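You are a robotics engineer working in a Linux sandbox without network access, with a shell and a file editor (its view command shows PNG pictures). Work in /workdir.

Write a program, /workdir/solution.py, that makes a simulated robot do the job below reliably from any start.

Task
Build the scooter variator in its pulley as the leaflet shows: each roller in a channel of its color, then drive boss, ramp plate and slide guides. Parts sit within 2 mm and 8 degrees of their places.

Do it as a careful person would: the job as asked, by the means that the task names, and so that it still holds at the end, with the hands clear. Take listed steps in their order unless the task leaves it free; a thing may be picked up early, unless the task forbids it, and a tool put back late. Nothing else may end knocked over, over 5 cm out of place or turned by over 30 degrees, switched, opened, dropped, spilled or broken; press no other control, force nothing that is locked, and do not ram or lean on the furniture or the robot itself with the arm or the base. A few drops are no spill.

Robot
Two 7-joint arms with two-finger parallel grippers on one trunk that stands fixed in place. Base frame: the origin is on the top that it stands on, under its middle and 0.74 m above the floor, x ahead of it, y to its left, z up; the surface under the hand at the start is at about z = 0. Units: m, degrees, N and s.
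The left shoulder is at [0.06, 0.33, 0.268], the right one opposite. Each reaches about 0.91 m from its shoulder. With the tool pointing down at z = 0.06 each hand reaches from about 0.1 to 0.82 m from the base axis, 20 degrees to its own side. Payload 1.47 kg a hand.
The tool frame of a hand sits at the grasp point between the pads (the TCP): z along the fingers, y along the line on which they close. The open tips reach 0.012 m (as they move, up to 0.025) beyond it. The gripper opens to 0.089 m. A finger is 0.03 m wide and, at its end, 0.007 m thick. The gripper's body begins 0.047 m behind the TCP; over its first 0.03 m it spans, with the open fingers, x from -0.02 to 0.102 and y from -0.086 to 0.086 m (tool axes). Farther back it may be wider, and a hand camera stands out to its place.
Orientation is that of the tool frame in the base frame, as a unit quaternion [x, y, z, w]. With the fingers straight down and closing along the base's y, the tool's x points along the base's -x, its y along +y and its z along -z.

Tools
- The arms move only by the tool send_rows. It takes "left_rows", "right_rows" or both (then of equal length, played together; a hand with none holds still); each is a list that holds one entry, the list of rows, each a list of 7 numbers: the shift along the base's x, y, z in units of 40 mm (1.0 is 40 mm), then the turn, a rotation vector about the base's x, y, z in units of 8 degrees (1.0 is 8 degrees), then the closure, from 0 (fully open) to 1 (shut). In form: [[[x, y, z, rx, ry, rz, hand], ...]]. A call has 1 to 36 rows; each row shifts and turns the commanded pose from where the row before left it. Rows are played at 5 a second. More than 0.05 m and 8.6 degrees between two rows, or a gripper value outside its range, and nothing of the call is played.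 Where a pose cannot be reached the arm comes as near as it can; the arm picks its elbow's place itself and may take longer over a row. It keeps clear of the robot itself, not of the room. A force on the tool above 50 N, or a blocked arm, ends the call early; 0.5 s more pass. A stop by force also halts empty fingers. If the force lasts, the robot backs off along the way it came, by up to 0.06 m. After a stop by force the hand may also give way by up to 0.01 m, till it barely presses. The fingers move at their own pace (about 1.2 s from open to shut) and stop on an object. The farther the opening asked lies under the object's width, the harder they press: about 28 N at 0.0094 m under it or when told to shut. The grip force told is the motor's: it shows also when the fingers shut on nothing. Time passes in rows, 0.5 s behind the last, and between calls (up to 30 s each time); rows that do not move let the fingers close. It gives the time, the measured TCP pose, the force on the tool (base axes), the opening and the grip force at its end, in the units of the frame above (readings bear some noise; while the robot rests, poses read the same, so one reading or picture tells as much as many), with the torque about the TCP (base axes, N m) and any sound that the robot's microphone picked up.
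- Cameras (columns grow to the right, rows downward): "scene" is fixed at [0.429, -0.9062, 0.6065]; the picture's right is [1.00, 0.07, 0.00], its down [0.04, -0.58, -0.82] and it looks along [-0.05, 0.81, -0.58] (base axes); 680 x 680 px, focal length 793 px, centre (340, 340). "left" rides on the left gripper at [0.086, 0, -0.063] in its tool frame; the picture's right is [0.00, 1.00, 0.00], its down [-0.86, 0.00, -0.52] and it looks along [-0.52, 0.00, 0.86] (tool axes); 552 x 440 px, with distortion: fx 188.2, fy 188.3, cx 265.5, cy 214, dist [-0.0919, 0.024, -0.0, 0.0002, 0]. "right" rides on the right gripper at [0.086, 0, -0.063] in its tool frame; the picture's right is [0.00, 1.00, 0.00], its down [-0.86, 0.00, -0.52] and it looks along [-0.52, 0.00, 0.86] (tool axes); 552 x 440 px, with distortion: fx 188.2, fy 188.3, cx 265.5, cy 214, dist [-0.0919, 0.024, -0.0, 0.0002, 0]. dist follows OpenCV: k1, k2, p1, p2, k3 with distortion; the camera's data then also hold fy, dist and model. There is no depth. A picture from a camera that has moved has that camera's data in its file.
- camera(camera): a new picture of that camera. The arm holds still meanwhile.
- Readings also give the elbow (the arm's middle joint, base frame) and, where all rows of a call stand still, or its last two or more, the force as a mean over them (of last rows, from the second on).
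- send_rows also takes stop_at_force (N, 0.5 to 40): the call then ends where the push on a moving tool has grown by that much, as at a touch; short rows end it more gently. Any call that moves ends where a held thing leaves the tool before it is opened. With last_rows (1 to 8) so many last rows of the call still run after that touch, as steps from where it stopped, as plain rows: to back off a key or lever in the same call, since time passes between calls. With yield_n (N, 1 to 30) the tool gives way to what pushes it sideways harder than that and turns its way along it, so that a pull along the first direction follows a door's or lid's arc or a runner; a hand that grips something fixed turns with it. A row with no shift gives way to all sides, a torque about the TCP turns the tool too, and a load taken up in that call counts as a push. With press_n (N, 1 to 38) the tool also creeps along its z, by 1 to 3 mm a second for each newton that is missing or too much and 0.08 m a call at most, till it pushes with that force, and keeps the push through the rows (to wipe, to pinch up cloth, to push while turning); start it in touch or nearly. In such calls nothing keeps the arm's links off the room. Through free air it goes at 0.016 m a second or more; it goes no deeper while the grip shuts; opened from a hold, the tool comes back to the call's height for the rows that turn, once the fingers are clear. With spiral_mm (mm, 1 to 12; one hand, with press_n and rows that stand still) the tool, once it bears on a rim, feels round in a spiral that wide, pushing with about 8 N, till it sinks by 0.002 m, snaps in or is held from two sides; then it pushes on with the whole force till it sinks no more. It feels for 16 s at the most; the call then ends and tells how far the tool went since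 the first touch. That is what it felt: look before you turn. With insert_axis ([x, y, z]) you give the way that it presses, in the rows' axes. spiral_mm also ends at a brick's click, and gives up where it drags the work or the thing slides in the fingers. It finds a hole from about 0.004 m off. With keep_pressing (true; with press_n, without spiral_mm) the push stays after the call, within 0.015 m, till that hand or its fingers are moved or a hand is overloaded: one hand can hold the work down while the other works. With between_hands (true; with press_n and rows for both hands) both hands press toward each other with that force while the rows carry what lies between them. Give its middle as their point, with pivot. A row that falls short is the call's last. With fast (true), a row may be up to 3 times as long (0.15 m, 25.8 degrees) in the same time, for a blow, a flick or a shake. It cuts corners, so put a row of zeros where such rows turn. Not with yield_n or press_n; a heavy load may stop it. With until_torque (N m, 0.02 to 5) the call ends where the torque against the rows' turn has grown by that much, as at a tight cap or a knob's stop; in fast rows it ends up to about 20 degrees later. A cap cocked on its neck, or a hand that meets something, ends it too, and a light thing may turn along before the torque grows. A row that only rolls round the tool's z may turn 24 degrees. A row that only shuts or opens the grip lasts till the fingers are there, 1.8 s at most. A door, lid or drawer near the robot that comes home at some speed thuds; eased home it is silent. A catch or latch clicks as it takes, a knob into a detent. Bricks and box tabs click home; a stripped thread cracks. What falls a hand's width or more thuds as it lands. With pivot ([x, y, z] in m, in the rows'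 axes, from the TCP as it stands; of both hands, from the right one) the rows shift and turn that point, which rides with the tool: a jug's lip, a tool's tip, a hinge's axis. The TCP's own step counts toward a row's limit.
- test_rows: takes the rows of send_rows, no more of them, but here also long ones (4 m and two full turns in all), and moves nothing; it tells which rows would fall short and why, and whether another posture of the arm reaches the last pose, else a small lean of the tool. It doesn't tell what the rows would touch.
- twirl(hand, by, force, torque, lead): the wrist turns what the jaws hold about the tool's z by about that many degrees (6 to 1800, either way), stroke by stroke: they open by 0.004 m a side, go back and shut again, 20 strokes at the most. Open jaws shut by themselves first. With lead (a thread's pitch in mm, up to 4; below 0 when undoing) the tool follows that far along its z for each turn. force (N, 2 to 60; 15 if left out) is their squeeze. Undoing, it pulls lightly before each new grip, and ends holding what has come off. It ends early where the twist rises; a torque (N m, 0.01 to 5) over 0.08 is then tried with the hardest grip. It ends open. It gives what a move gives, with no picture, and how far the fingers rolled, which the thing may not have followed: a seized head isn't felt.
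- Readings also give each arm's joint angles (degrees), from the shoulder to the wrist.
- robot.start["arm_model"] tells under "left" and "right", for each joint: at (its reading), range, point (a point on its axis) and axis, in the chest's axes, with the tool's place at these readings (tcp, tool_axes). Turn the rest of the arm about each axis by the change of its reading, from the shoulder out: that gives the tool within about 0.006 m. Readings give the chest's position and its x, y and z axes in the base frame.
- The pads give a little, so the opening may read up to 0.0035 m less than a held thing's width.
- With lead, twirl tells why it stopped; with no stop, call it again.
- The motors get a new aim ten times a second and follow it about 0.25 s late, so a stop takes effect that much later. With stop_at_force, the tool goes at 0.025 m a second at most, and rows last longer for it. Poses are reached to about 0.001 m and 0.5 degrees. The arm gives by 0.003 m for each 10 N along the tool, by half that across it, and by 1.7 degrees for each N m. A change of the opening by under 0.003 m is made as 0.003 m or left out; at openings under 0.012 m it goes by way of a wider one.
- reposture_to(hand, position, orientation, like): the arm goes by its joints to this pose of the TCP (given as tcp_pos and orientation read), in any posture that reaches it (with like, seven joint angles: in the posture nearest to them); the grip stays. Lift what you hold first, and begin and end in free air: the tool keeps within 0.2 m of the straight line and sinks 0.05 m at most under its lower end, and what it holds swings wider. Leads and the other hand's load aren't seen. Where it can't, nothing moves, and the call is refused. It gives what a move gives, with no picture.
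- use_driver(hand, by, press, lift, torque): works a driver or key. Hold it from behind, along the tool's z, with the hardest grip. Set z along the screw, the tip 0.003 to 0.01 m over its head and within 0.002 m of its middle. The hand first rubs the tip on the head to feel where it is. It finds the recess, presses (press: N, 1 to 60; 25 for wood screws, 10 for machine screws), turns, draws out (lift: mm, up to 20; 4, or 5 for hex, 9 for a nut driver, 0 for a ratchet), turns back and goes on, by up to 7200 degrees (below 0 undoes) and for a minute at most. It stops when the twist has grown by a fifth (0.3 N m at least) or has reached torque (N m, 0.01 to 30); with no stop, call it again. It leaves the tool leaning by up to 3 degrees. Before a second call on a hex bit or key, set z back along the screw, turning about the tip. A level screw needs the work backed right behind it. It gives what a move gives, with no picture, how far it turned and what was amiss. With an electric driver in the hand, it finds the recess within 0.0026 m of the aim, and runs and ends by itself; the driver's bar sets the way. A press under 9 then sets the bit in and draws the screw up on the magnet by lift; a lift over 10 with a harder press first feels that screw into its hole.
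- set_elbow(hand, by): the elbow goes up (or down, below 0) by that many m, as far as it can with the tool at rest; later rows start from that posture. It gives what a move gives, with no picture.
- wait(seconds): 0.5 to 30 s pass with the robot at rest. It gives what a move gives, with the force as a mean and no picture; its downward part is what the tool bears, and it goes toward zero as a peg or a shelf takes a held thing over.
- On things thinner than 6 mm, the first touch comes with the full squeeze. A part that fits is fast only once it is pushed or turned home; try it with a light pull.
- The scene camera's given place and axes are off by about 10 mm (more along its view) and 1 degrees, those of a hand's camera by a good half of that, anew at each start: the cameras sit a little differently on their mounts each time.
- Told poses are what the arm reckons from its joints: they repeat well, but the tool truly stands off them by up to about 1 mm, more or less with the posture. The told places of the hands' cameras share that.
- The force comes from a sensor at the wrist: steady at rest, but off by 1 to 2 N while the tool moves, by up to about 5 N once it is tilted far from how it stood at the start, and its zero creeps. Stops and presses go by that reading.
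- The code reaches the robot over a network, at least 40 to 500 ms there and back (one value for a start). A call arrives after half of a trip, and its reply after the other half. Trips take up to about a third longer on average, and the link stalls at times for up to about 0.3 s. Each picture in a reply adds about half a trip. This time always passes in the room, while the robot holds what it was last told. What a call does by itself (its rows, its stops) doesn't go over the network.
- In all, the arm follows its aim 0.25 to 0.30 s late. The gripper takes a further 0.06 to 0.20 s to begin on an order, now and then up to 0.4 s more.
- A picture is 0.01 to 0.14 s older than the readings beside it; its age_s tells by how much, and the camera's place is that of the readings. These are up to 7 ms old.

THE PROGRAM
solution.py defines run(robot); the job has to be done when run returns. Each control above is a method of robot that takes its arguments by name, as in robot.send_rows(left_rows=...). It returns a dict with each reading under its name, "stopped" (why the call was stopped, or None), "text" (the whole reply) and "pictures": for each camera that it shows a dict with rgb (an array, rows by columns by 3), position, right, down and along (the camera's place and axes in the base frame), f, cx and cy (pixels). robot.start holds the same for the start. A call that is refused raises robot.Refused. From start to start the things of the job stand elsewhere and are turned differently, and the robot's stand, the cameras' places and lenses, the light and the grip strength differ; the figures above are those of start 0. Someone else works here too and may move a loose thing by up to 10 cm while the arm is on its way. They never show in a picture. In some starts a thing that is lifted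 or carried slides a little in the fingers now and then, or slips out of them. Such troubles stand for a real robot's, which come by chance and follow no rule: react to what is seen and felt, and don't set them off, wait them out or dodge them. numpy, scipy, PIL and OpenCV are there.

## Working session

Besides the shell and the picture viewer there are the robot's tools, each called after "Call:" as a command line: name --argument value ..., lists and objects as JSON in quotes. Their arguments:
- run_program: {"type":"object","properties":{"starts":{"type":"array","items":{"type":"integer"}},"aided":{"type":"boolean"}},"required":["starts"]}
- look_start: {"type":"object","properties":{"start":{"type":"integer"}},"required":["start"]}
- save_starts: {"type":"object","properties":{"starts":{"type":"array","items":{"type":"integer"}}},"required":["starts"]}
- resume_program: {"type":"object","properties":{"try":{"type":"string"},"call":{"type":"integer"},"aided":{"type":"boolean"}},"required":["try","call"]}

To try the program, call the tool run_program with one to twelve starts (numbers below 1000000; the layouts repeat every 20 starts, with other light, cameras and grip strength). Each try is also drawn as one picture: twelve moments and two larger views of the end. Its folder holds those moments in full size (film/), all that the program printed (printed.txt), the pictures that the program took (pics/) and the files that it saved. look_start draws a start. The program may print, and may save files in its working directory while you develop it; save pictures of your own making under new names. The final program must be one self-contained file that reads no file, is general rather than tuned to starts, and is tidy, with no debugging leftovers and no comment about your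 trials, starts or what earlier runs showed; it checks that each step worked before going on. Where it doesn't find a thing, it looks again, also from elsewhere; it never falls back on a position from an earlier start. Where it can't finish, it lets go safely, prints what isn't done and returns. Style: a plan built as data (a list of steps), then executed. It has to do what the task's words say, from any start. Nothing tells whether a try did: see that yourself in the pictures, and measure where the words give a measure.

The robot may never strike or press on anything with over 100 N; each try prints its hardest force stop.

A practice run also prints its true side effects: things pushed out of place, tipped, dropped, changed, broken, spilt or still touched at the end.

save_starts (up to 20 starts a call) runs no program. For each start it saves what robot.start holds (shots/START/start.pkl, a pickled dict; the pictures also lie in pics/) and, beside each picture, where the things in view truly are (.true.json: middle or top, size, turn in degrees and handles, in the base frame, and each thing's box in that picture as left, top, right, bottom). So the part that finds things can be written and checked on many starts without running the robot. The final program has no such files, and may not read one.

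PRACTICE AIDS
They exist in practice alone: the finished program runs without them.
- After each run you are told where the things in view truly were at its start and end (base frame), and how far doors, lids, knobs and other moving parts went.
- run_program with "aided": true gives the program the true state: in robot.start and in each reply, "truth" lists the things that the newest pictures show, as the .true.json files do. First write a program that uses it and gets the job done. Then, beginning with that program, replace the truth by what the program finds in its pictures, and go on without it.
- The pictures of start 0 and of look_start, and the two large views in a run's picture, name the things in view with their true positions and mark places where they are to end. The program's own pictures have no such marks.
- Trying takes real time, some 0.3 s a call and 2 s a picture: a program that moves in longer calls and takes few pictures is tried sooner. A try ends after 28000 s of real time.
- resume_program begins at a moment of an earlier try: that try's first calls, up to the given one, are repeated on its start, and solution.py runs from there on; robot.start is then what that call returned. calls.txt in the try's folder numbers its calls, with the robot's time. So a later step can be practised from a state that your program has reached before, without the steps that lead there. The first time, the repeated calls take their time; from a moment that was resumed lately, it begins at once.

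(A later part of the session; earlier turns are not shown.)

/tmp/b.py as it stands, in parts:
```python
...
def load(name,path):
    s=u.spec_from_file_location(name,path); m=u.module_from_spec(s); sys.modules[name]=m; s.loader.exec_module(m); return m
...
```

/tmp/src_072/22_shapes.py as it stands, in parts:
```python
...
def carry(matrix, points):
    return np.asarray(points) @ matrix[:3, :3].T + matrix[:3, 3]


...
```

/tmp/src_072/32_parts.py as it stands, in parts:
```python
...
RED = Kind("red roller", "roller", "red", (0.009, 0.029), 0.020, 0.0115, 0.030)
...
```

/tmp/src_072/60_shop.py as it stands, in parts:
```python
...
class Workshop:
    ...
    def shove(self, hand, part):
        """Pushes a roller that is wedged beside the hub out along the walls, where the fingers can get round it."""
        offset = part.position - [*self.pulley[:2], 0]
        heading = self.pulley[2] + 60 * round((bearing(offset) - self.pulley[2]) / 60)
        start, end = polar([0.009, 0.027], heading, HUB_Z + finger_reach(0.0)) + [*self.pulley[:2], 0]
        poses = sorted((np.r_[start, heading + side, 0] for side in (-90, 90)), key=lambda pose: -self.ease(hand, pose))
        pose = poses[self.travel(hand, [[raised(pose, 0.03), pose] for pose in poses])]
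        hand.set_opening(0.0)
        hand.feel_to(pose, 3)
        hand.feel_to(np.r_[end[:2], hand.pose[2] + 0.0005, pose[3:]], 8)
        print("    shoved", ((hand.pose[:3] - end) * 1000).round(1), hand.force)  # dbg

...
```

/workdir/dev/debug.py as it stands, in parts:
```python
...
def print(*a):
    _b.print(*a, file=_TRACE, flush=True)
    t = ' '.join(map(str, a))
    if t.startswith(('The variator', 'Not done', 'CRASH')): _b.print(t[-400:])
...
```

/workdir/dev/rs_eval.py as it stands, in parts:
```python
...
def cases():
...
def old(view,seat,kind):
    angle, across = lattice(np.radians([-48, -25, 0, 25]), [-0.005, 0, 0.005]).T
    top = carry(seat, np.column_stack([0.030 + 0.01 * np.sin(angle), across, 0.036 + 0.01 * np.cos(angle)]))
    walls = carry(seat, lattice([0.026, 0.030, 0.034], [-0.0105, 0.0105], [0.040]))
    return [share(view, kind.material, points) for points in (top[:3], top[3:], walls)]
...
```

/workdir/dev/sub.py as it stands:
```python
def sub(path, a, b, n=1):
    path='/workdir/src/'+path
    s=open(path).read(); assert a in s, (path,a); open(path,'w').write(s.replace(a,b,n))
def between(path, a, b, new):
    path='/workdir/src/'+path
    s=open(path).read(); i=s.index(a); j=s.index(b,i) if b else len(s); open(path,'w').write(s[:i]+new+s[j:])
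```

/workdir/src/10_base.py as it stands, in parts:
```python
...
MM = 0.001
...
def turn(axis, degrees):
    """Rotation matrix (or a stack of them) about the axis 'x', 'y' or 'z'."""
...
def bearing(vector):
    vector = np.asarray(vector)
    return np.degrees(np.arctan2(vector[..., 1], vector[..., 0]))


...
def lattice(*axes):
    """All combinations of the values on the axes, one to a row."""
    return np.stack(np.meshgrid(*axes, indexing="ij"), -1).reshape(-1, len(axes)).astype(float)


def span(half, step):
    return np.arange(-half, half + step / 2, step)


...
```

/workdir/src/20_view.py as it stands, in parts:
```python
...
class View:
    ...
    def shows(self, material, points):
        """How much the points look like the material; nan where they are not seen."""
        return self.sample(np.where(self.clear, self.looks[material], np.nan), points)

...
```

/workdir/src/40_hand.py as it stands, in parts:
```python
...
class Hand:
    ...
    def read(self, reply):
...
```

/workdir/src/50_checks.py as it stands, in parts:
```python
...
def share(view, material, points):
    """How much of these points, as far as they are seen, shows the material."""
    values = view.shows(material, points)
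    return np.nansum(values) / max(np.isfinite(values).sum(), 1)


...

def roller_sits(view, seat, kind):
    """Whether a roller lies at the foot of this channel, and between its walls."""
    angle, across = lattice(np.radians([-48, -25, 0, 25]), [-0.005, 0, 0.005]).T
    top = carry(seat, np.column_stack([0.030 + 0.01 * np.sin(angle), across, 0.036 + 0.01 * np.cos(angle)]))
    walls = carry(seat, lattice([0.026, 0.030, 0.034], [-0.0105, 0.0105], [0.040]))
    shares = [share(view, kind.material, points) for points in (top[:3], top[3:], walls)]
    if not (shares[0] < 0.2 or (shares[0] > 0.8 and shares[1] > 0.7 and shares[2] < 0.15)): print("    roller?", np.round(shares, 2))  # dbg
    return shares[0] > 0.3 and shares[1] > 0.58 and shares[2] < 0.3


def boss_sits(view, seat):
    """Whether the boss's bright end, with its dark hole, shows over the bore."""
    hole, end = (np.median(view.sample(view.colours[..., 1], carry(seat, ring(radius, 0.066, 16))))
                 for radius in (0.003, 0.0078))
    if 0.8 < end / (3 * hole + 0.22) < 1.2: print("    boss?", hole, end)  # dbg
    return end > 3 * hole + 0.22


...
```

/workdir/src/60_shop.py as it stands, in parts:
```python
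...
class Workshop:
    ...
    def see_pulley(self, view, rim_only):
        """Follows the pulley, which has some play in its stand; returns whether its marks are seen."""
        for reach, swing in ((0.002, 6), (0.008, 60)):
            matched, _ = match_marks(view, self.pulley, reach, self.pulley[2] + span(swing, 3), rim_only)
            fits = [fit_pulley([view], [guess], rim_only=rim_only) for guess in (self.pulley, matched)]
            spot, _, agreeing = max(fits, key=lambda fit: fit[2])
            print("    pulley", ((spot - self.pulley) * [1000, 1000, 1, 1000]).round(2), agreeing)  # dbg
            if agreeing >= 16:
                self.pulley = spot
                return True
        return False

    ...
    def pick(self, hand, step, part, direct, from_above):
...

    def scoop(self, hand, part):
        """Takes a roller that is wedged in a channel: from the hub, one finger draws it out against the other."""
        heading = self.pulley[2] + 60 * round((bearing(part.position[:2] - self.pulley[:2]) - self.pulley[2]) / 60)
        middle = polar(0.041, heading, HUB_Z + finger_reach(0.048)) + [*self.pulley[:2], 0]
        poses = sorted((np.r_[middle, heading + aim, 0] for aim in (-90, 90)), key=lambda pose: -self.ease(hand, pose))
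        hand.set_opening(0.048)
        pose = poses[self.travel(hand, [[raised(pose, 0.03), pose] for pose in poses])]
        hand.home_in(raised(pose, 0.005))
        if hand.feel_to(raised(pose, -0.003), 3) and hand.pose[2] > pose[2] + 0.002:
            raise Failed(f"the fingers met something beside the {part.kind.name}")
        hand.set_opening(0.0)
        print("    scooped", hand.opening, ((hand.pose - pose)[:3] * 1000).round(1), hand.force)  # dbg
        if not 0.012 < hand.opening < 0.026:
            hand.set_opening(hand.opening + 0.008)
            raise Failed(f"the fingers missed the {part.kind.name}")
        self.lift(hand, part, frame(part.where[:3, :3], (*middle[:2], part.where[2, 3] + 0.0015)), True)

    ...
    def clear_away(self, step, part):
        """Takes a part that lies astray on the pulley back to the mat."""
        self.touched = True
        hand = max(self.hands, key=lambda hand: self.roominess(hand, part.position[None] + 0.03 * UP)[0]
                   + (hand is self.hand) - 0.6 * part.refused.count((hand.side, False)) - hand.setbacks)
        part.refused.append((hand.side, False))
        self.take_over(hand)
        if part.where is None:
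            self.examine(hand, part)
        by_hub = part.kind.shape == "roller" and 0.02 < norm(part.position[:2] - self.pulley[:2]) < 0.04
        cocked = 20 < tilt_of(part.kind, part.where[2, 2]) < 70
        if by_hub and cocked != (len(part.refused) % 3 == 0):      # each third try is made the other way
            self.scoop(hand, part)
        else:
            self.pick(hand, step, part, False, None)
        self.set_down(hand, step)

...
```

View /tmp/a.png

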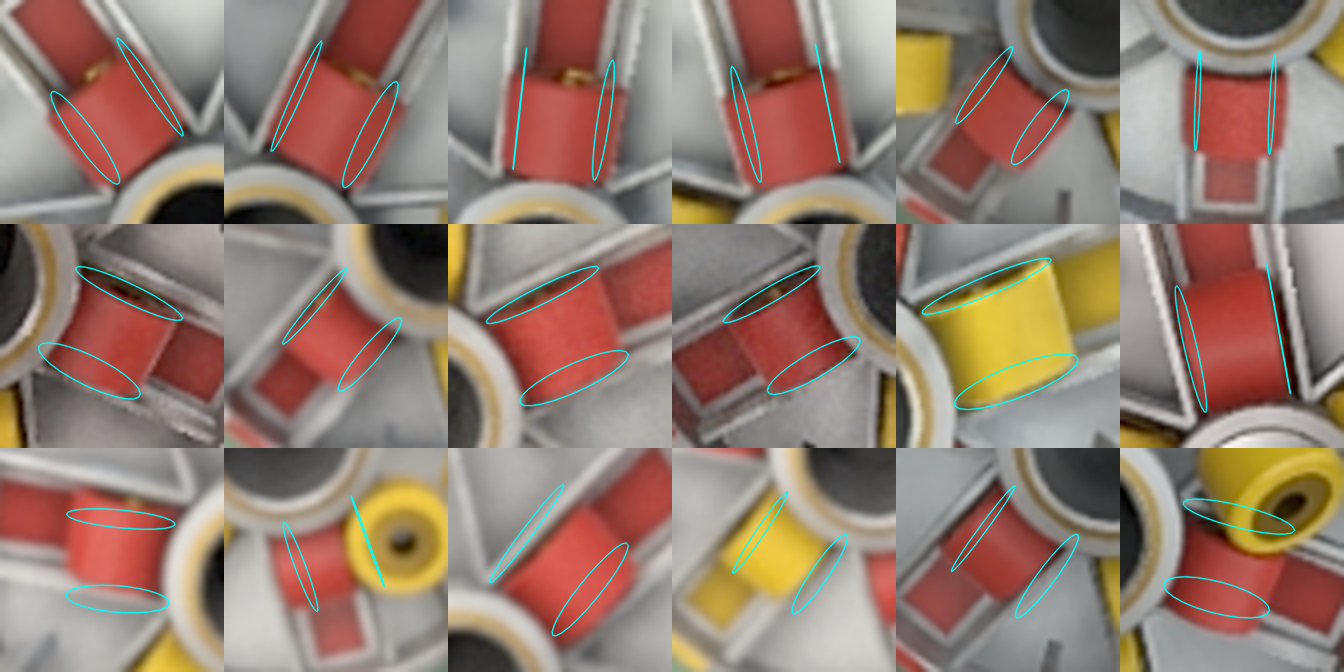

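```bash
cd /workdir; cat > /tmp/t.py <<'P'
__name__='x'
exec(open('/workdir/dev/rs_eval.py').read())
rows=[];tags=[]
for run,i,v,seat,kind,seated,other,c,t,y in cases():
    f=old(v,seat,kind); ok=f[0]>0.3 and f[1]>0.58
    if not ok: continue
    eye=carry(np.linalg.inv(seat),v.position)-[0.03,0,0.042]
    x=0.030-0.003*eye[0]/eye[2]*0
    ws=[]
    for dx in (-0.003,0,0.003):
        line=carry(seat,lattice([x+dx],span(0.014,0.00025),[0.042]))
        val=np.nan_to_num(v.shows(kind.material,line))
        ws.append((val>0.5).sum()*0.25)
    slope=abs(eye[1])/eye[2]
    rows.append((seated,other,kind is RED,slope,eye[0]/eye[2],*ws,f[2])); tags.append((run,i,(c*1000).round().tolist(),t))
rows=np.array(rows,float); pickle.dump((rows,tags),open('/tmp/w.pkl','wb'))
import matplotlib; matplotlib.use('Agg'); import matplotlib.pyplot as plt
P
python3 - <<'P'
s=open('/tmp/t.py').read().replace("import matplotlib; matplotlib.use('Agg'); import matplotlib.pyplot as plt","")
open('/tmp/t.py','w').write(s)
P
python3 /tmp/t.py; cat > /tmp/u.py <<'P'
import pickle,numpy as np
np.set_printoptions(suppress=True,linewidth=200)
rows,tags=pickle.load(open('/tmp/w.pkl','rb'))
w=rows[:,5:8].mean(1)
for red in (1,0):
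  for lo,hi in ((0,.08),(.08,.16),(.16,.24),(.24,.32),(.32,.6)):
    m=(rows[:,2]==red)&(rows[:,3]>=lo)&(rows[:,3]<hi)
    s=m&(rows[:,0]==1)&(rows[:,1]==0); n=m&(rows[:,0]==0)
    print(red,lo,s.sum(),np.percentile(w[s],(0,1,50,99,100)).round(1),'other',w[m&(rows[:,0]==1)&(rows[:,1]==1)].max(initial=0).round(1),'| bad',np.sort(w[n]).round(1))
for r,t in zip(rows,tags):
    if r[0]==0 and r[5:8].mean()<19: print(t,r.round(2))
P
python3 /tmp/u.py
```

```text
1 0 546 [14.5 15.5 16.5 17.1 17.3] other 16.9 | bad [18.7 18.8 18.9 19.2]
1 0.08 347 [15.2 15.3 16.2 17.  17.2] other 17.1 | bad [14.3 19.  19.1 19.2]
1 0.16 762 [14.9 15.2 15.9 16.8 17. ] other 16.1 | bad [18.9 19.2 19.2 19.3 19.3 19.3 19.4 19.5 19.7 19.8]
1 0.24 179 [14.8 15.1 15.9 16.7 16.8] other 15.8 | bad [19.3 19.3 19.3 19.6 19.7 19.7 19.7]Traceback (most recent call last):
  File "/tmp/u.py", line 9, in <module>
    print(red,lo,s.sum(),np.percentile(w[s],(0,1,50,99,100)).round(1),'other',w[m&(rows[:,0]==1)&(rows[:,1]==1)].max(initial=0).round(1),'| bad',np.sort(w[n]).round(1))
                         ~~~~~~~~~~~~~^^^^^^^^^^^^^^^^^^^^^^
    return _quantile_unchecked(
        a, q, axis, out, overwrite_input, method, keepdims, weights)
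    return _ureduce(a,
                    func=_quantile_ureduce_func,
    ...<5 lines>...
                    overwrite_input=overwrite_input,
                    method=method)
    r = func(a, **kwargs)
    result = _quantile(arr,
                       quantiles=q,
    ...<2 lines>...
                       out=out,
                       weights=wgt)
    slices_having_nans = np.isnan(arr[-1, ...])
                                  ~~~^^^^^^^^^
IndexError: index -1 is out of bounds for axis 0 with size 0
```

```bash
cd /workdir; sed -i 's/,(.24,.32),(.32,.6))/,(.24,.6))/' /tmp/u.py; python3 /tmp/u.py
```

```text
1 0 546 [14.5 15.5 16.5 17.1 17.3] other 16.9 | bad [18.7 18.8 18.9 19.2]
1 0.08 347 [15.2 15.3 16.2 17.  17.2] other 17.1 | bad [14.3 19.  19.1 19.2]
1 0.16 762 [14.9 15.2 15.9 16.8 17. ] other 16.1 | bad [18.9 19.2 19.2 19.3 19.3 19.3 19.4 19.5 19.7 19.8]
1 0.24 179 [14.8 15.1 15.9 16.7 16.8] other 15.8 | bad [19.3 19.3 19.3 19.6 19.7 19.7 19.7]
0 0 273 [12.2 12.9 15.8 16.9 17.2] other 0.0 | bad [16.5 17.6 18.2 18.3 18.3]
0 0.08 165 [10.2 12.3 15.4 16.7 17.2] other 0.0 | bad []
0 0.16 320 [ 6.3  8.5 15.4 16.5 16.9] other 0.0 | bad []
0 0.24 82 [ 9.2 11.2 15.7 16.5 16.7] other 0.0 | bad []
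('077_start193', 45, [31.0, -0.0, 41.0], 43) [ 0.    0.    0.    0.04 -0.45 19.75 19.25 15.75  0.48]
('077_start193', 85, [28.0, -1.0, 41.0], 45) [ 0.    0.    0.    0.   -0.45 17.   16.   16.5   0.5 ]
('078_start193', 0, [31.0, -0.0, 41.0], 43) [ 0.    0.    0.    0.04 -0.45 19.25 19.25 16.5   0.5 ]
('079_start193', 0, [31.0, -0.0, 41.0], 43) [ 0.    0.    0.    0.04 -0.45 19.25 19.25 14.25  0.5 ]
('080_start176', 33, [28.0, 0.0, 43.0], 97) [ 0.    0.    1.    0.06  0.06 18.75 19.5  18.5   0.  ]
('080_start176', 51, [28.0, 1.0, 42.0], 97) [ 0.    0.    1.    0.05  0.07 18.75 19.25 18.25  0.  ]
('080_start176', 54, [28.0, 1.0, 43.0], 97) [ 0.    0.    1.    0.23 -0.38 19.5  19.   18.25  0.19]
('080_start176', 92, [27.0, -1.0, 42.0], 97) [ 0.    0.    1.    0.   -0.47 18.75 19.   18.25  0.  ]
('080_start180', 46, [33.0, 1.0, 41.0], 44) [ 0.    0.    0.    0.06 -0.46 18.5  19.75 16.75  0.33]
('080_start187', 135, [29.0, -0.0, 39.0], 82) [ 0.    1.    1.    0.11 -0.01 14.5  14.25 14.25  0.05]
```

```bash
cd /workdir; cat > /tmp/e.py <<'P'
exec(open('/workdir/dev/sub.py').read())
between('50_checks.py','def roller_sits','def boss_sits','''def roller_sits(view, seat, kind):
    """Whether a roller lies at the foot of this channel, between its walls and not across them."""
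    angle, across = lattice(np.radians([-48, -25, 0, 25]), [-0.005, 0, 0.005]).T
    top = np.column_stack([0.030 + 0.01 * np.sin(angle), across, 0.036 + 0.01 * np.cos(angle)])
    walls = lattice([0.026, 0.030, 0.034], [-0.0105, 0.0105], [0.040])
    band = lattice([0.027, 0.030, 0.033], span(0.014, MM / 4), [0.042])
    foot, back, beside, breadth = (share(view, kind.material, carry(seat, points))
                                   for points in (top[:3], top[3:], walls, band))
    if not (foot < 0.2 or (foot > 0.8 and back > 0.7 and beside < 0.05 and breadth * 0.028 < 0.0172)): print("    roller?", np.round([foot, back, beside, breadth * 28], 2))  # dbg
    return foot > 0.3 and back > 0.58 and beside < 0.15 and breadth * 0.028 < 0.0178


''')
P
python3 /tmp/e.py; cat > /tmp/t.py <<'P'
__name__='x'
exec(open('/workdir/dev/rs_eval.py').read())
import builtins
_p=builtins.print
print=lambda *a:None
W={0:[],1:[]}
for run,i,v,seat,kind,seated,other,c,t,y in cases():
    ok=roller_sits(v,seat,kind)
    w=28*share(v,kind.material,carry(seat,lattice([0.027, 0.030, 0.033], span(0.014, MM / 4), [0.042])))
    if seated or (abs(t-97)<3 and c[2]>0.041): W[int(seated)].append(w)
    if ok!=seated: _p(run,i,seated,(c*1000).round(),t,round(w,1))
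for k in W: _p(k,len(W[k]),np.percentile(W[k],(0,1,50,99,100)).round(2))
P
python3 /tmp/t.py; grep -n "examined\|stray grasp\|gripped\|hypoth\|tilted\|LANDED" runs/080_start182/trace.txt | sed -n 3,60p | cut -c1-220
```

```text
080_start187 135 False [29. -0. 39.] 82 14.1
080_start187 143 True [29. -4. 36.] 90 15.6
080_start187 143 True [29. -3. 36.] 90 13.4
080_start187 143 True [29. -3. 36.] 90 16.2
080_start187 143 True [28. -3. 36.] 90 14.9
080_start191 106 True [30. -3. 36.] 90 16.3
080_start191 106 True [29. -5. 36.] 90 14.1
080_start191 106 True [28. -2. 36.] 90 16.4
080_start191 106 True [29. -5. 36.] 90 14.9
0 24 [18.62 18.66 19.25 19.52 19.54]
1 2732 [ 9.17 11.48 15.82 16.79 17.05]
18:    examined [274.6 372.7  20.9] 0.3 [274.  373.1  21. ] 100.8 up [ 0. -1.  0.] 0.111
22:    gripped 0.0148 [-0.2  0.6 -0.3] [-0.2  0.1 -0.1]
25:    LANDED? r 179 a 85 z 20 tilt 90 yaw -109
26:    LANDED? r 27 a 61 z 42 tilt 97 yaw 43
36:    hypotheses [(0, 0.059), (0, 0.058), (0, 0.058), (1, 0.3), (2, 0.321), (2, 0.361), (2, 0.321), (2, 0.322), (2, 0.365), (2, 0.361), (2, 0.361)]
38:    tilted 6.6 0.038
39:    examined [305.7 175.6  45. ] 0.3 [305.4 176.3  41. ] -179.8 up [ 0. -1.  0.] 0.058
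40:    stray grasp [10.7 18.5 72.1] [90.  0.] 0.018 0.032 92
41:    gripped 0.0164 [0.7 0.2 0.4] [0.1 0.5 2.8]
52:    hypotheses [(0, 0.854), (0, 0.874), (0, 0.822), (1, 0.373), (2, 0.623), (2, 0.623), (2, 0.628), (2, 0.623), (2, 0.626), (2, 0.629), (2, 0.63)]
54:    tilted 8.4 0.336
55:    examined [349.2 149.3  36.2] 0.0 [348.8 149.8  40.2] 0.0 up [0. 0. 1.] 0.373
56:    stray grasp [ 32.  -19.4  68.9] [ 15. -12.] 0.02 0.034 91
57:    gripped 0.0 [ 1.1 -0.8  0.9] [-1.  -1.1  4.3]
67:    hypotheses [(0, 0.729), (0, 0.69), (0, 0.697), (1, 0.33), (2, 0.551), (2, 0.654), (2, 0.66), (2, 0.658), (2, 0.657), (2, 0.552), (2, 0.656)]
69:    tilted 10.6 0.235
70:    examined [348.7 156.6  41.6] 0.1 [349.  156.5  36.8] 0.5 up [ 0.15 -0.1   0.98] 0.235
71:    stray grasp [ 29.8 -24.6  66.8] [180.   0.] 0.018 0.025 12
72:    gripped 0.0 [ 1.1 -0.3  4.2] [ 0.  -0.5  2.2]
88:    hypotheses [(0, 0.824), (0, 0.801), (0, 0.805), (1, 0.319), (2, 0.688), (2, 0.705), (2, 0.724), (2, 0.752), (2, 0.682), (2, 0.729), (2, 0.733)]
90:    tilted 7.8 0.29
91:    examined [347.8 154.6  40. ] 0.2 [347.7 154.6  40.5] 0.0 up [0. 0. 1.] 0.319
92:    stray grasp [ 32.7 -16.2  69.2] [345. -12.] 0.02 0.034 141
93:    gripped 0.0 [ 0.3 -0.2 -0.8] [-0.4 -1.1  2.4]
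103:    hypotheses [(0, 0.866), (0, 0.863), (0, 0.869), (1, 0.36), (2, 0.496), (2, 0.569), (2, 0.495), (2, 0.499), (2, 0.496), (2, 0.509), (2, 0.718)]
105:    tilted 10.8 0.243
106:    examined [348.4 156.7  43.3] 0.1 [348.7 156.4  36. ] 0.5 up [ 0.15 -0.11  0.98] 0.243
107:    stray grasp [ 28.5 -24.1  66. ] [180.   0.] 0.018 0.025 2
108:    gripped 0.0 [ 0.6 -0.3  3.8] [ 1.2 -0.5  2.2]
118:    hypotheses [(0, 0.85), (0, 0.852), (0, 0.871), (1, 0.392), (2, 0.667), (2, 0.763), (2, 0.763), (2, 0.773), (2, 0.781), (2, 0.77), (2, 0.673)]
120:    tilted 7.8 0.318
121:    examined [348.8 156.5  40.9] 0.0 [348.9 156.8  37.3] 0.0 up [0. 0. 1.] 0.392
122:    stray grasp [ 29.8 -23.5  66.8] [0. 0.] 0.018 0.025 6
123:    gripped 0.0 [0.5 0.1 3.5] [ 0.6 -0.3  0.8]
133:    hypotheses [(0, 0.771), (0, 0.767), (0, 0.758), (1, 0.342), (2, 0.651), (2, 0.716), (2, 0.659), (2, 0.661), (2, 0.695), (2, 0.684), (2, 0.764)]
135:    tilted 6.8 0.288
136:    examined [349.2 156.7  41.8] 0.4 [349.2 157.1  37.5] 0.0 up [0. 0. 1.] 0.342
137:    stray grasp [ 29.5 -24.1  66.8] [180.   0.] 0.018 0.025 6
138:    gripped 0.0 [-0.2 -0.2  4.4] [ 0.2 -0.2  1.4]
148:    hypotheses [(0, 0.773), (0, 0.774), (0, 0.761), (1, 0.397), (2, 0.657), (2, 0.727), (2, 0.662), (2, 0.656), (2, 0.736), (2, 0.767), (2, 0.684)]
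150:    tilted 7.5 0.283
151:    examined [348.9 156.8  41.4] 0.4 [348.8 156.8  36.1] 0.1 up [ 0.03 -0.13  0.99] 0.283
152:    stray grasp [ 29.2 -23.8  66.8] [0. 0.] 0.018 0.032 4
153:    gripped 0.0 [ 0.8 -1.2  4.6] [ 0.1 -0.8  1.4]
163:    hypotheses [(0, 0.691), (0, 0.652), (0, 0.673), (1, 0.296), (2, 0.706), (2, 0.707), (2, 0.551), (2, 0.708), (2, 0.707), (2, 0.646), (2, 0.717)]
165:    tilted 16.9 0.214
166:    examined [347.3 157.8  41.8] 2.1 [350.3 156.9  37.9] -0.7 up [0.28 0.08 0.96] 0.214
167:    stray grasp [ 30.3 -18.   66.3] [-163.    0.] 0.02 0.027 2
168:    gripped 0.0 [ 1.3 -0.9  4.8] [-0.1 -0.5  2.7]
178:    hypotheses [(0, 0.694), (0, 0.717), (0, 0.786), (1, 0.368), (2, 0.641), (2, 0.642), (2, 0.641), (2, 0.633), (2, 0.648), (2, 0.65), (2, 0.632)]
180:    tilted 10.1 0.268
181:    examined [347.9 159.5  41.3] 0.1 [347.7 158.9  37.6] 0.4 up [ 0.12 -0.13  0.98] 0.268
182:    stray grasp [ 32.5 -19.2  67.1] [15.  0.] 0.02 0.027 24
183:    gripped 0.0 [0.9 0.  4.5] [ 0.5 -0.7  1.8]
193:    hypotheses [(0, 0.802), (0, 0.799), (0, 0.799), (1, 0.329), (2, 0.562), (2, 0.642), (2, 0.645), (2, 0.552), (2, 0.648), (2, 0.652), (2, 0.543)]
195:    tilted 10.9 0.2
196:    examined [347.5 162.7  39.5] 0.1 [347.5 162.4  35.8] 0.5 up [ 0.14 -0.13  0.98] 0.2
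197:    stray grasp [ 29.3 -23.4  66. ] [181.   0.] 0.018 0.025 2
```

```bash
cd /workdir; cat > /tmp/e.py <<'P'
exec(open('/workdir/dev/sub.py').read())
between('60_shop.py','''        by_hub = part.kind.shape''','''        else:
            self.pick(hand, step, part, False, None)''','''        offset = part.position - [*self.pulley[:2], 0]
        heading = self.pulley[2] + 60 * round((bearing(offset) - self.pulley[2]) / 60)      # of the nearest channel
        outward, aside, z = offset @ turn("z", heading)
        wedged = part.kind.shape == "roller" and 0.02 < outward < 0.04 and abs(aside) < 0.007 and z > 0.039
        if wedged and len(part.refused) % 3:
            self.scoop(hand, part, heading)
''')
sub('60_shop.py','def scoop(self, hand, part):','def scoop(self, hand, part, heading):')
sub('60_shop.py','''        heading = self.pulley[2] + 60 * round((bearing(part.position[:2] - self.pulley[:2]) - self.pulley[2]) / 60)
        middle''','''        middle''')
P
python3 /tmp/e.py; grep -n "def clear_away" -A22 src/60_shop.py; grep -n "pic 14[2-5] \|^    pulley" runs/080_start187/trace.txt | grep -A2 "pic 14[2-5] "; grep -A2 "pic 10[5-8] " runs/080_start191/trace.txt; cat runs/07[3-5]*/trace.txt | grep -B1 "^    pulley" | awk '/pic/{t=$3} /^    pulley/{print t,$NF}' | sort | awk '{a[$1]=a[$1]" "$2} END{for(k in a) print k,a[k]}' | python3 -c "
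import sys,numpy as np
for l in sys.stdin:
    k,*v=l.split(); v=np.array(v,float); print(k,len(v),np.percentile(v,(0,1,5,25,50,75,100)))"
```

```text
590:    def clear_away(self, step, part):
591-        """Takes a part that lies astray on the pulley back to the mat."""
592-        self.touched = True
593-        hand = max(self.hands, key=lambda hand: self.roominess(hand, part.position[None] + 0.03 * UP)[0]
594-                   + (hand is self.hand) - 0.6 * part.refused.count((hand.side, False)) - hand.setbacks)
595-        part.refused.append((hand.side, False))
596-        self.take_over(hand)
597-        if part.where is None:
598-            self.examine(hand, part)
599-        offset = part.position - [*self.pulley[:2], 0]
600-        heading = self.pulley[2] + 60 * round((bearing(offset) - self.pulley[2]) / 60)      # of the nearest channel
601-        outward, aside, z = offset @ turn("z", heading)
602-        wedged = part.kind.shape == "roller" and 0.02 < outward < 0.04 and abs(aside) < 0.007 and z > 0.039
603-        if wedged and len(part.refused) % 3:
604-            self.scoop(hand, part, heading)
605-        else:
606-            self.pick(hand, step, part, False, None)
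607-        self.set_down(hand, step)
608-
609-    def attempt(self, step):
610-        """One try at a step: a part is taken, and either seated or set down for a better grasp."""
611-        if not any(hand.calibrated for hand in self.hands):
612-            self.take_over(min(self.hands, key=lambda hand: hand.setbacks + norm(hand.shoulder[:2] - self.pulley[:2])))
514:    [pic 142 free_hand]
515:    [pic 143 review]
516:    pulley [  0.17   0.16 -10.09   0.18] 21.0
526:    [pic 144 review]
527:    pulley [ 0.01 -0.23 -6.9  -0.03] 96.0
532:    [pic 145 examine]
535:    pulley [ 0.17  0.09 -0.03  0.06] 101.0
543:    pulley [-0.18  0.16  0.07 -0.11] 98.0
    [pic 105 free_hand]
    [pic 106 review]
    pulley [ -0.43  -0.01 -14.93   0.45] 21.0
    roller? [1.   0.67 0.5 ]
--
    [pic 107 review]
    pulley [ 0.45  0.38 -5.99 -0.28] 122.0
    astray yellow roller [-33.   14.6  41. ]
--
    [pic 108 examine]
    [pic 109 examine]
    hypotheses [(0, 0.545), (0, 0.538), (0, 0.58), (2, 0.275), (2, 0.267), (2, 0.276), (2, 0.384), (2, 0.387), (2, 0.38), (2, 0.269), (2, 0.383)]
seat_straight] 84 [ 40.    42.49  48.15  56.    66.   107.25 122.  ]
review] 137 [ 45.    47.44  56.    59.   118.   126.   139.  ]
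seat_guide] 36 [22.   22.   22.75 24.   29.5  54.   60.  ]
seat_plate] 25 [25.  25.  25.2 29.  35.  39.  41. ]
```

```bash
cd /workdir; cat > /tmp/e.py <<'P'
exec(open('/workdir/dev/sub.py').read())
sub('60_shop.py','''            if agreeing >= 16:
                self.pulley = spot''','''            if agreeing >= 16 and abs(spot[2] - self.pulley[2]) < 1.1 * swing:
                self.pulley = spot''')
P
python3 /tmp/e.py; for s in 193 191 180 199 183 187; do echo == $s; grep -E "LANDED|TEST DROP|scooped|stray grasp|: the|: no|Giving" runs/080_start$s/trace.txt | cut -c1-170 | awk '{k=$0} k!=p{print} {p=k}' | head -34; done
```

```text
== 193
    TEST DROP? red roller at 0 degrees [-2.  9.] 9.0
    LANDED? r 43 a -28 z 37 tilt 83 yaw 176
    stray grasp [ 33.1 -19.8  65.3] [255.   0.] 0.015 0.022 49
    TEST DROP? red roller at 120 degrees [-4. -7.] 8.0
    LANDED? r 43 a 94 z 36 tilt 83 yaw -81
    LANDED? r 28 a -1 z 36 tilt 90 yaw 180
    stray grasp [-2.5 42.4 73. ] [89.  0.] 0.015 0.029 56
red roller at 120 degrees: the fingers missed the red roller
    stray grasp [-0.5 38.7 64.8] [196.   0.] 0.015 0.022 37
red roller at 120 degrees: the fingers missed the red roller
    stray grasp [-0.8 39.2 64.8] [199.   0.] 0.015 0.022 36
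red roller at 240 degrees: the fingers missed the red roller
    stray grasp [-13.1  37.4  73. ] [108.   0.] 0.02 0.034 224
red roller at 240 degrees: the fingers missed the red roller
    stray grasp [ 0.3 39.3 64.3] [202.   0.] 0.015 0.022 25
    [call 284 STOP] stopped in row 1 (left hand): the held thing left the tool; the commanded pose is now the measured one
red roller at 240 degrees: the fingers missed the red roller
    stray grasp [-0.9 39.  63.5] [207.   0.] 0.015 0.022 48
red roller at 120 degrees: the fingers missed the red roller
    stray grasp [ 0.1 41.1 66.4] [ 30. -12.] 0.015 0.022 7
red roller at 120 degrees: the fingers missed the red roller
    stray grasp [ 0.2 37.9 66.2] [214. -12.] 0.015 0.029 57
    [call 366 STOP] stopped in row 12 (left hand): the held thing left the tool; the commanded pose is now the measured one
red roller at 120 degrees: the red roller slipped out of the fingers
    TEST DROP? red roller at 240 degrees [-2.  3.] 4.0
    LANDED? r 33 a -177 z 41 tilt 46 yaw -5
    LANDED? r 28 a -0 z 36 tilt 90 yaw 180
    scooped 0.02 [0.3 0.  1. ] [-0.7  0.9  3.8]
    [unreach] right [   0.129   -0.219    0.047 -232.63    36.   ] 6 right hand would fall short: row 5 (row 5: the arm would meet the robot's body; short by 0.186 m and 
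    [unreach] right [   0.129   -0.219    0.047 -232.63    36.   ] 6 right hand would fall short: row 1, 5 (row 1: the arm would meet the robot's body; short by 0.116 m a
    [unreach] right [   0.129   -0.219    0.047 -232.63    36.   ] 6 right hand would fall short: row 5 (row 5: the arm would meet the robot's body; short by 0.186 m and 
    [unreach] right [   0.129   -0.219    0.047 -232.63    36.   ] 6 right hand would fall short: row 5 (row 5: the arm would meet the robot's body; short by 0.216 m and 
    [unreach] right [   0.129   -0.219    0.047 -232.63    36.   ] 6 right hand would fall short: row 5 (row 5: the arm would meet the robot's body; short by 0.186 m and 
    [unreach] right [   0.129   -0.219    0.047 -232.63    36.   ] 6 right hand would fall short: row 1, 5 (row 1: the arm would meet the robot's body; short by 0.116 m a
== 191
    TEST DROP? red roller at 0 degrees [6. 7.] 9.0
    LANDED? r 183 a 29 z 20 tilt 90 yaw -93
    LANDED? r 46 a -31 z 40 tilt 64 yaw 88
    stray grasp [ 32.7 -18.6  70.7] [175.   0.] 0.018 0.032 73
red roller at 0 degrees: the red roller slipped out of the fingers
    stray grasp [ 35.4 -17.7  69.8] [146.  12.] 0.018 0.025 2
red roller at 0 degrees: the fingers missed the red roller
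    stray grasp [ 37.3 -21.9  67.5] [232.   0.] 0.015 0.029 60
red roller at 120 degrees: the fingers missed the red roller
    stray grasp [ 28.1 -26.9  64.3] [234.   0.] 0.015 0.022 28
red roller at 120 degrees: the fingers missed the red roller
    stray grasp [ 31.3 -25.5  65.6] [237.  12.] 0.015 0.022 79
red roller at 120 degrees: the fingers missed the red roller
    stray grasp [ 37.  -21.2  67.3] [233.   0.] 0.015 0.029 67
red roller at 240 degrees: the fingers missed the red roller
    stray grasp [ 36.5 -21.   66.8] [53.  0.] 0.015 0.029 93
red roller at 240 degrees: the fingers missed the red roller
    stray grasp [ 38.7 -24.4  71.2] [147.   0.] 0.018 0.032 12
red roller at 240 degrees: the fingers missed the red roller
    stray grasp [ 31.7 -24.4  66.9] [ 56. -12.] 0.015 0.022 41
red roller at 0 degrees: the fingers missed the red roller
    stray grasp [ 32.9 -24.6  67.7] [243.   0.] 0.015 0.029 50
red roller at 0 degrees: the fingers missed the red roller
    stray grasp [ 35.5 -17.4  67.4] [329.   0.] 0.018 0.032 77
red roller at 0 degrees: the fingers missed the red roller
    stray grasp [ 40.3 -23.   68.1] [245. -22.] 0.015 0.029 42
red roller at 120 degrees: the fingers missed the red roller
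    stray grasp [ 36.3 -19.6  70.1] [147.  12.] 0.018 0.025 4
    [call 460 STOP] stopped in row 4 (right hand): the held thing left the tool; the commanded pose is now the measured one
red roller at 120 degrees: the red roller slipped out of the fingers
    stray grasp [ 38.1 -21.7  68.5] [227.   0.] 0.015 0.029 60
    TEST DROP? yellow roller at 180 degrees [-0. -8.] 8.0
    LANDED? r 29 a 58 z 36 tilt 91 yaw -117
    LANDED? r 34 a 153 z 44 tilt 149 yaw 158
== 180
    [call 114 STOP] stopped in row 8 (right hand): the held thing left the tool; the commanded pose is now the measured one
red roller at 240 degrees: the red roller slipped out of the fingers
    TEST DROP? yellow roller at 60 degrees [-5. 11.] 12.0
    LANDED? r 36 a 63 z 42 tilt 138 yaw 40
    LANDED? r 192 a 13 z 20 tilt 90 yaw -135
    scooped 0.0201 [1.  0.5 1. ] [ 1.9 -1.3  3.3]
    TEST DROP? yellow roller at 180 degrees [-0. -0.] 1.0
    LANDED? r 32 a -178 z 41 tilt 44 yaw 176
    LANDED? r 30 a 61 z 36 tilt 90 yaw 60
    LANDED? r 192 a 13 z 20 tilt 90 yaw -134
    scooped 0.0201 [0.4 0.3 0.8] [ 0.  -0.9  2.9]
== 199
    TEST DROP? yellow roller at 180 degrees [6. 2.] 6.0
    LANDED? r 31 a 154 z 46 tilt 8 yaw 12
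    LANDED? r 28 a 60 z 36 tilt 90 yaw 61
    LANDED? r 125 a -88 z 20 tilt 90 yaw 92
    stray grasp [-33.1  15.5  72.7] [ 90. -12.] 0.02 0.034 300
    TEST DROP? yellow roller at 300 degrees [-1. -2.] 3.0
    LANDED? r 29 a -179 z 37 tilt 90 yaw -180
    LANDED? r 28 a 59 z 37 tilt 90 yaw 60
    LANDED? r 44 a -30 z 41 tilt 141 yaw 134
    stray grasp [ 34.4 -25.8  74. ] [142.   0.] 0.018 0.032 67
yellow roller at 300 degrees: the fingers missed the yellow roller
    stray grasp [ 31.4 -27.9  73.4] [142.  12.] 0.018 0.025 2
    [call 314 STOP] stopped in row 1 (left hand): the held thing left the tool; the commanded pose is now the measured one
yellow roller at 300 degrees: the fingers missed the yellow roller
    stray grasp [ 35.  -24.4  68.3] [319.  24.] 0.018 0.025 1
yellow roller at 300 degrees: the fingers missed the yellow roller
    stray grasp [ 35.6 -22.1  65.8] [228.  12.] 0.015 0.022 19
== 183
    TEST DROP? red roller at 120 degrees [-2. -2.] 3.0
    LANDED? r 44 a 90 z 36 tilt 152 yaw -105
    LANDED? r 171 a 63 z 20 tilt 90 yaw -156
    LANDED? r 30 a 0 z 36 tilt 90 yaw 179
    stray grasp [ 0.3 33.9 68. ] [123.   0.] 0.02 0.034 36
    TEST DROP? yellow roller at 180 degrees [-2.  3.] 4.0
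    LANDED? r 29 a 60 z 37 tilt 90 yaw 60
    LANDED? r 46 a -149 z 40 tilt 88 yaw 122
    stray grasp [-44.7 -26.1  71.3] [65.  0.] 0.018 0.032 49
yellow roller at 180 degrees: the fingers missed the yellow roller
    stray grasp [-40.5 -23.1  70.5] [-115.  -22.] 0.018 0.032 9
    [call 310 STOP] stopped in row 3 (left hand): the held thing left the tool; the commanded pose is now the measured one
yellow roller at 180 degrees: the yellow roller slipped out of the fingers
    stray grasp [-39.  -22.2  70.2] [65. 24.] 0.018 0.032 21
yellow roller at 300 degrees: the fingers missed the yellow roller
    stray grasp [-39.4 -22.6  66.6] [-116.  -12.] 0.018 0.032 67
yellow roller at 300 degrees: the fingers missed the yellow roller
yellow roller at 300 degrees: the pulley's marks are not seen clearly
    stray grasp [-39.3 -22.1  70. ] [63. 12.] 0.018 0.032 61
yellow roller at 180 degrees: the fingers missed the yellow roller
    stray grasp [-39.5 -22.8  66.4] [-116.  -12.] 0.018 0.025 54
yellow roller at 180 degrees: the fingers missed the yellow roller
    stray grasp [-39.8 -22.7  70.5] [-116.  -22.] 0.018 0.032 36
yellow roller at 180 degrees: the fingers missed the yellow roller
    stray grasp [-38.5 -22.3  70.2] [65. 24.] 0.018 0.032 28
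    [call 552 STOP] stopped in row 4 (left hand): the held thing left the tool; the commanded pose is now the measured one
yellow roller at 300 degrees: the yellow roller slipped out of the fingers
    stray grasp [-39.8 -22.9  65.8] [-114.  -12.] 0.018 0.025 85
yellow roller at 300 degrees: the fingers missed the yellow roller
    stray grasp [-39.2 -22.6  70.3] [66. 24.] 0.018 0.032 26
    [call 607 STOP] stopped in row 4 (left hand): the held thing left the tool; the commanded pose is now the measured one
yellow roller at 300 degrees: the yellow roller slipped out of the fingers
    stray grasp [-39.8 -22.7  66.8] [-114.  -12.] 0.018 0.032 73
yellow roller at 180 degrees: the fingers missed the yellow roller
== 187
    TEST DROP? red roller at 120 degrees [-0.  1.] 1.0
    LANDED? r 29 a -2 z 36 tilt 90 yaw 180
    LANDED? r 27 a 142 z 50 tilt 32 yaw 75
    scooped 0.0191 [6.1 5.4 2.1] [11.2 18.3  4.5]
red roller at 120 degrees: the red roller slipped out of the fingers
    scooped 0.0185 [5.2 5.1 3.4] [ 9.3 18.6  5.7]
red roller at 120 degrees: the red roller slipped out of the fingers
    scooped 0.0191 [5.5 5.4 2.9] [ 9.3 18.   4.6]
    [call 156 STOP] stopped in row 5 (left hand): the held thing left the tool; the commanded pose is now the measured one
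red roller at 240 degrees: the red roller slipped out of the fingers
    scooped 0.0189 [4.3 5.9 2.8] [ 8.4 19.1  5.5]
    [call 180 STOP] stopped in row 5 (left hand): the held thing left the tool; the commanded pose is now the measured one
red roller at 240 degrees: the red roller slipped out of the fingers
    scooped 0.0191 [4.2 5.3 2.8] [ 8.6 16.9  4.7]
    [call 209 STOP] stopped in row 5 (left hand): the held thing left the tool; the commanded pose is now the measured one
red roller at 0 degrees: the red roller slipped out of the fingers
    scooped 0.0191 [4.5 5.7 1.9] [ 8.6 17.6  5.1]
red roller at 0 degrees: the red roller slipped out of the fingers
    scooped 0.0189 [4.3 6.6 2.2] [ 8.3 18.1  4.7]
    [call 258 STOP] stopped in row 5 (left hand): the held thing left the tool; the commanded pose is now the measured one
red roller at 240 degrees: the red roller slipped out of the fingers
    scooped 0.0191 [3.1 6.1 2.3] [ 6.7 19.2  5.8]
red roller at 0 degrees: the red roller slipped out of the fingers
    scooped 0.0191 [2.8 5.7 1.9] [ 6.7 16.8  5.6]
    [call 306 STOP] stopped in row 5 (left hand): the held thing left the tool; the commanded pose is now the measured one
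red roller at 0 degrees: the red roller slipped out of the fingers
    scooped 0.0191 [3.8 6.5 2.2] [ 8.3 19.   6.3]
red roller at 0 degrees: the red roller slipped out of the fingers
    scooped 0.0189 [3.4 6.5 2.8] [ 7.9 20.3  6.1]
    [call 354 STOP] stopped in row 5 (left hand): the held thing left the tool; the commanded pose is now the measured one
red roller at 120 degrees: the red roller slipped out of the fingers
    scooped 0.0189 [3.  6.6 2.8] [ 4.9 17.6  8.2]
    [call 378 STOP] stopped in row 5 (left hand): the held thing left the tool; the commanded pose is now the measured one
red roller at 120 degrees: the red roller slipped out of the fingers
```

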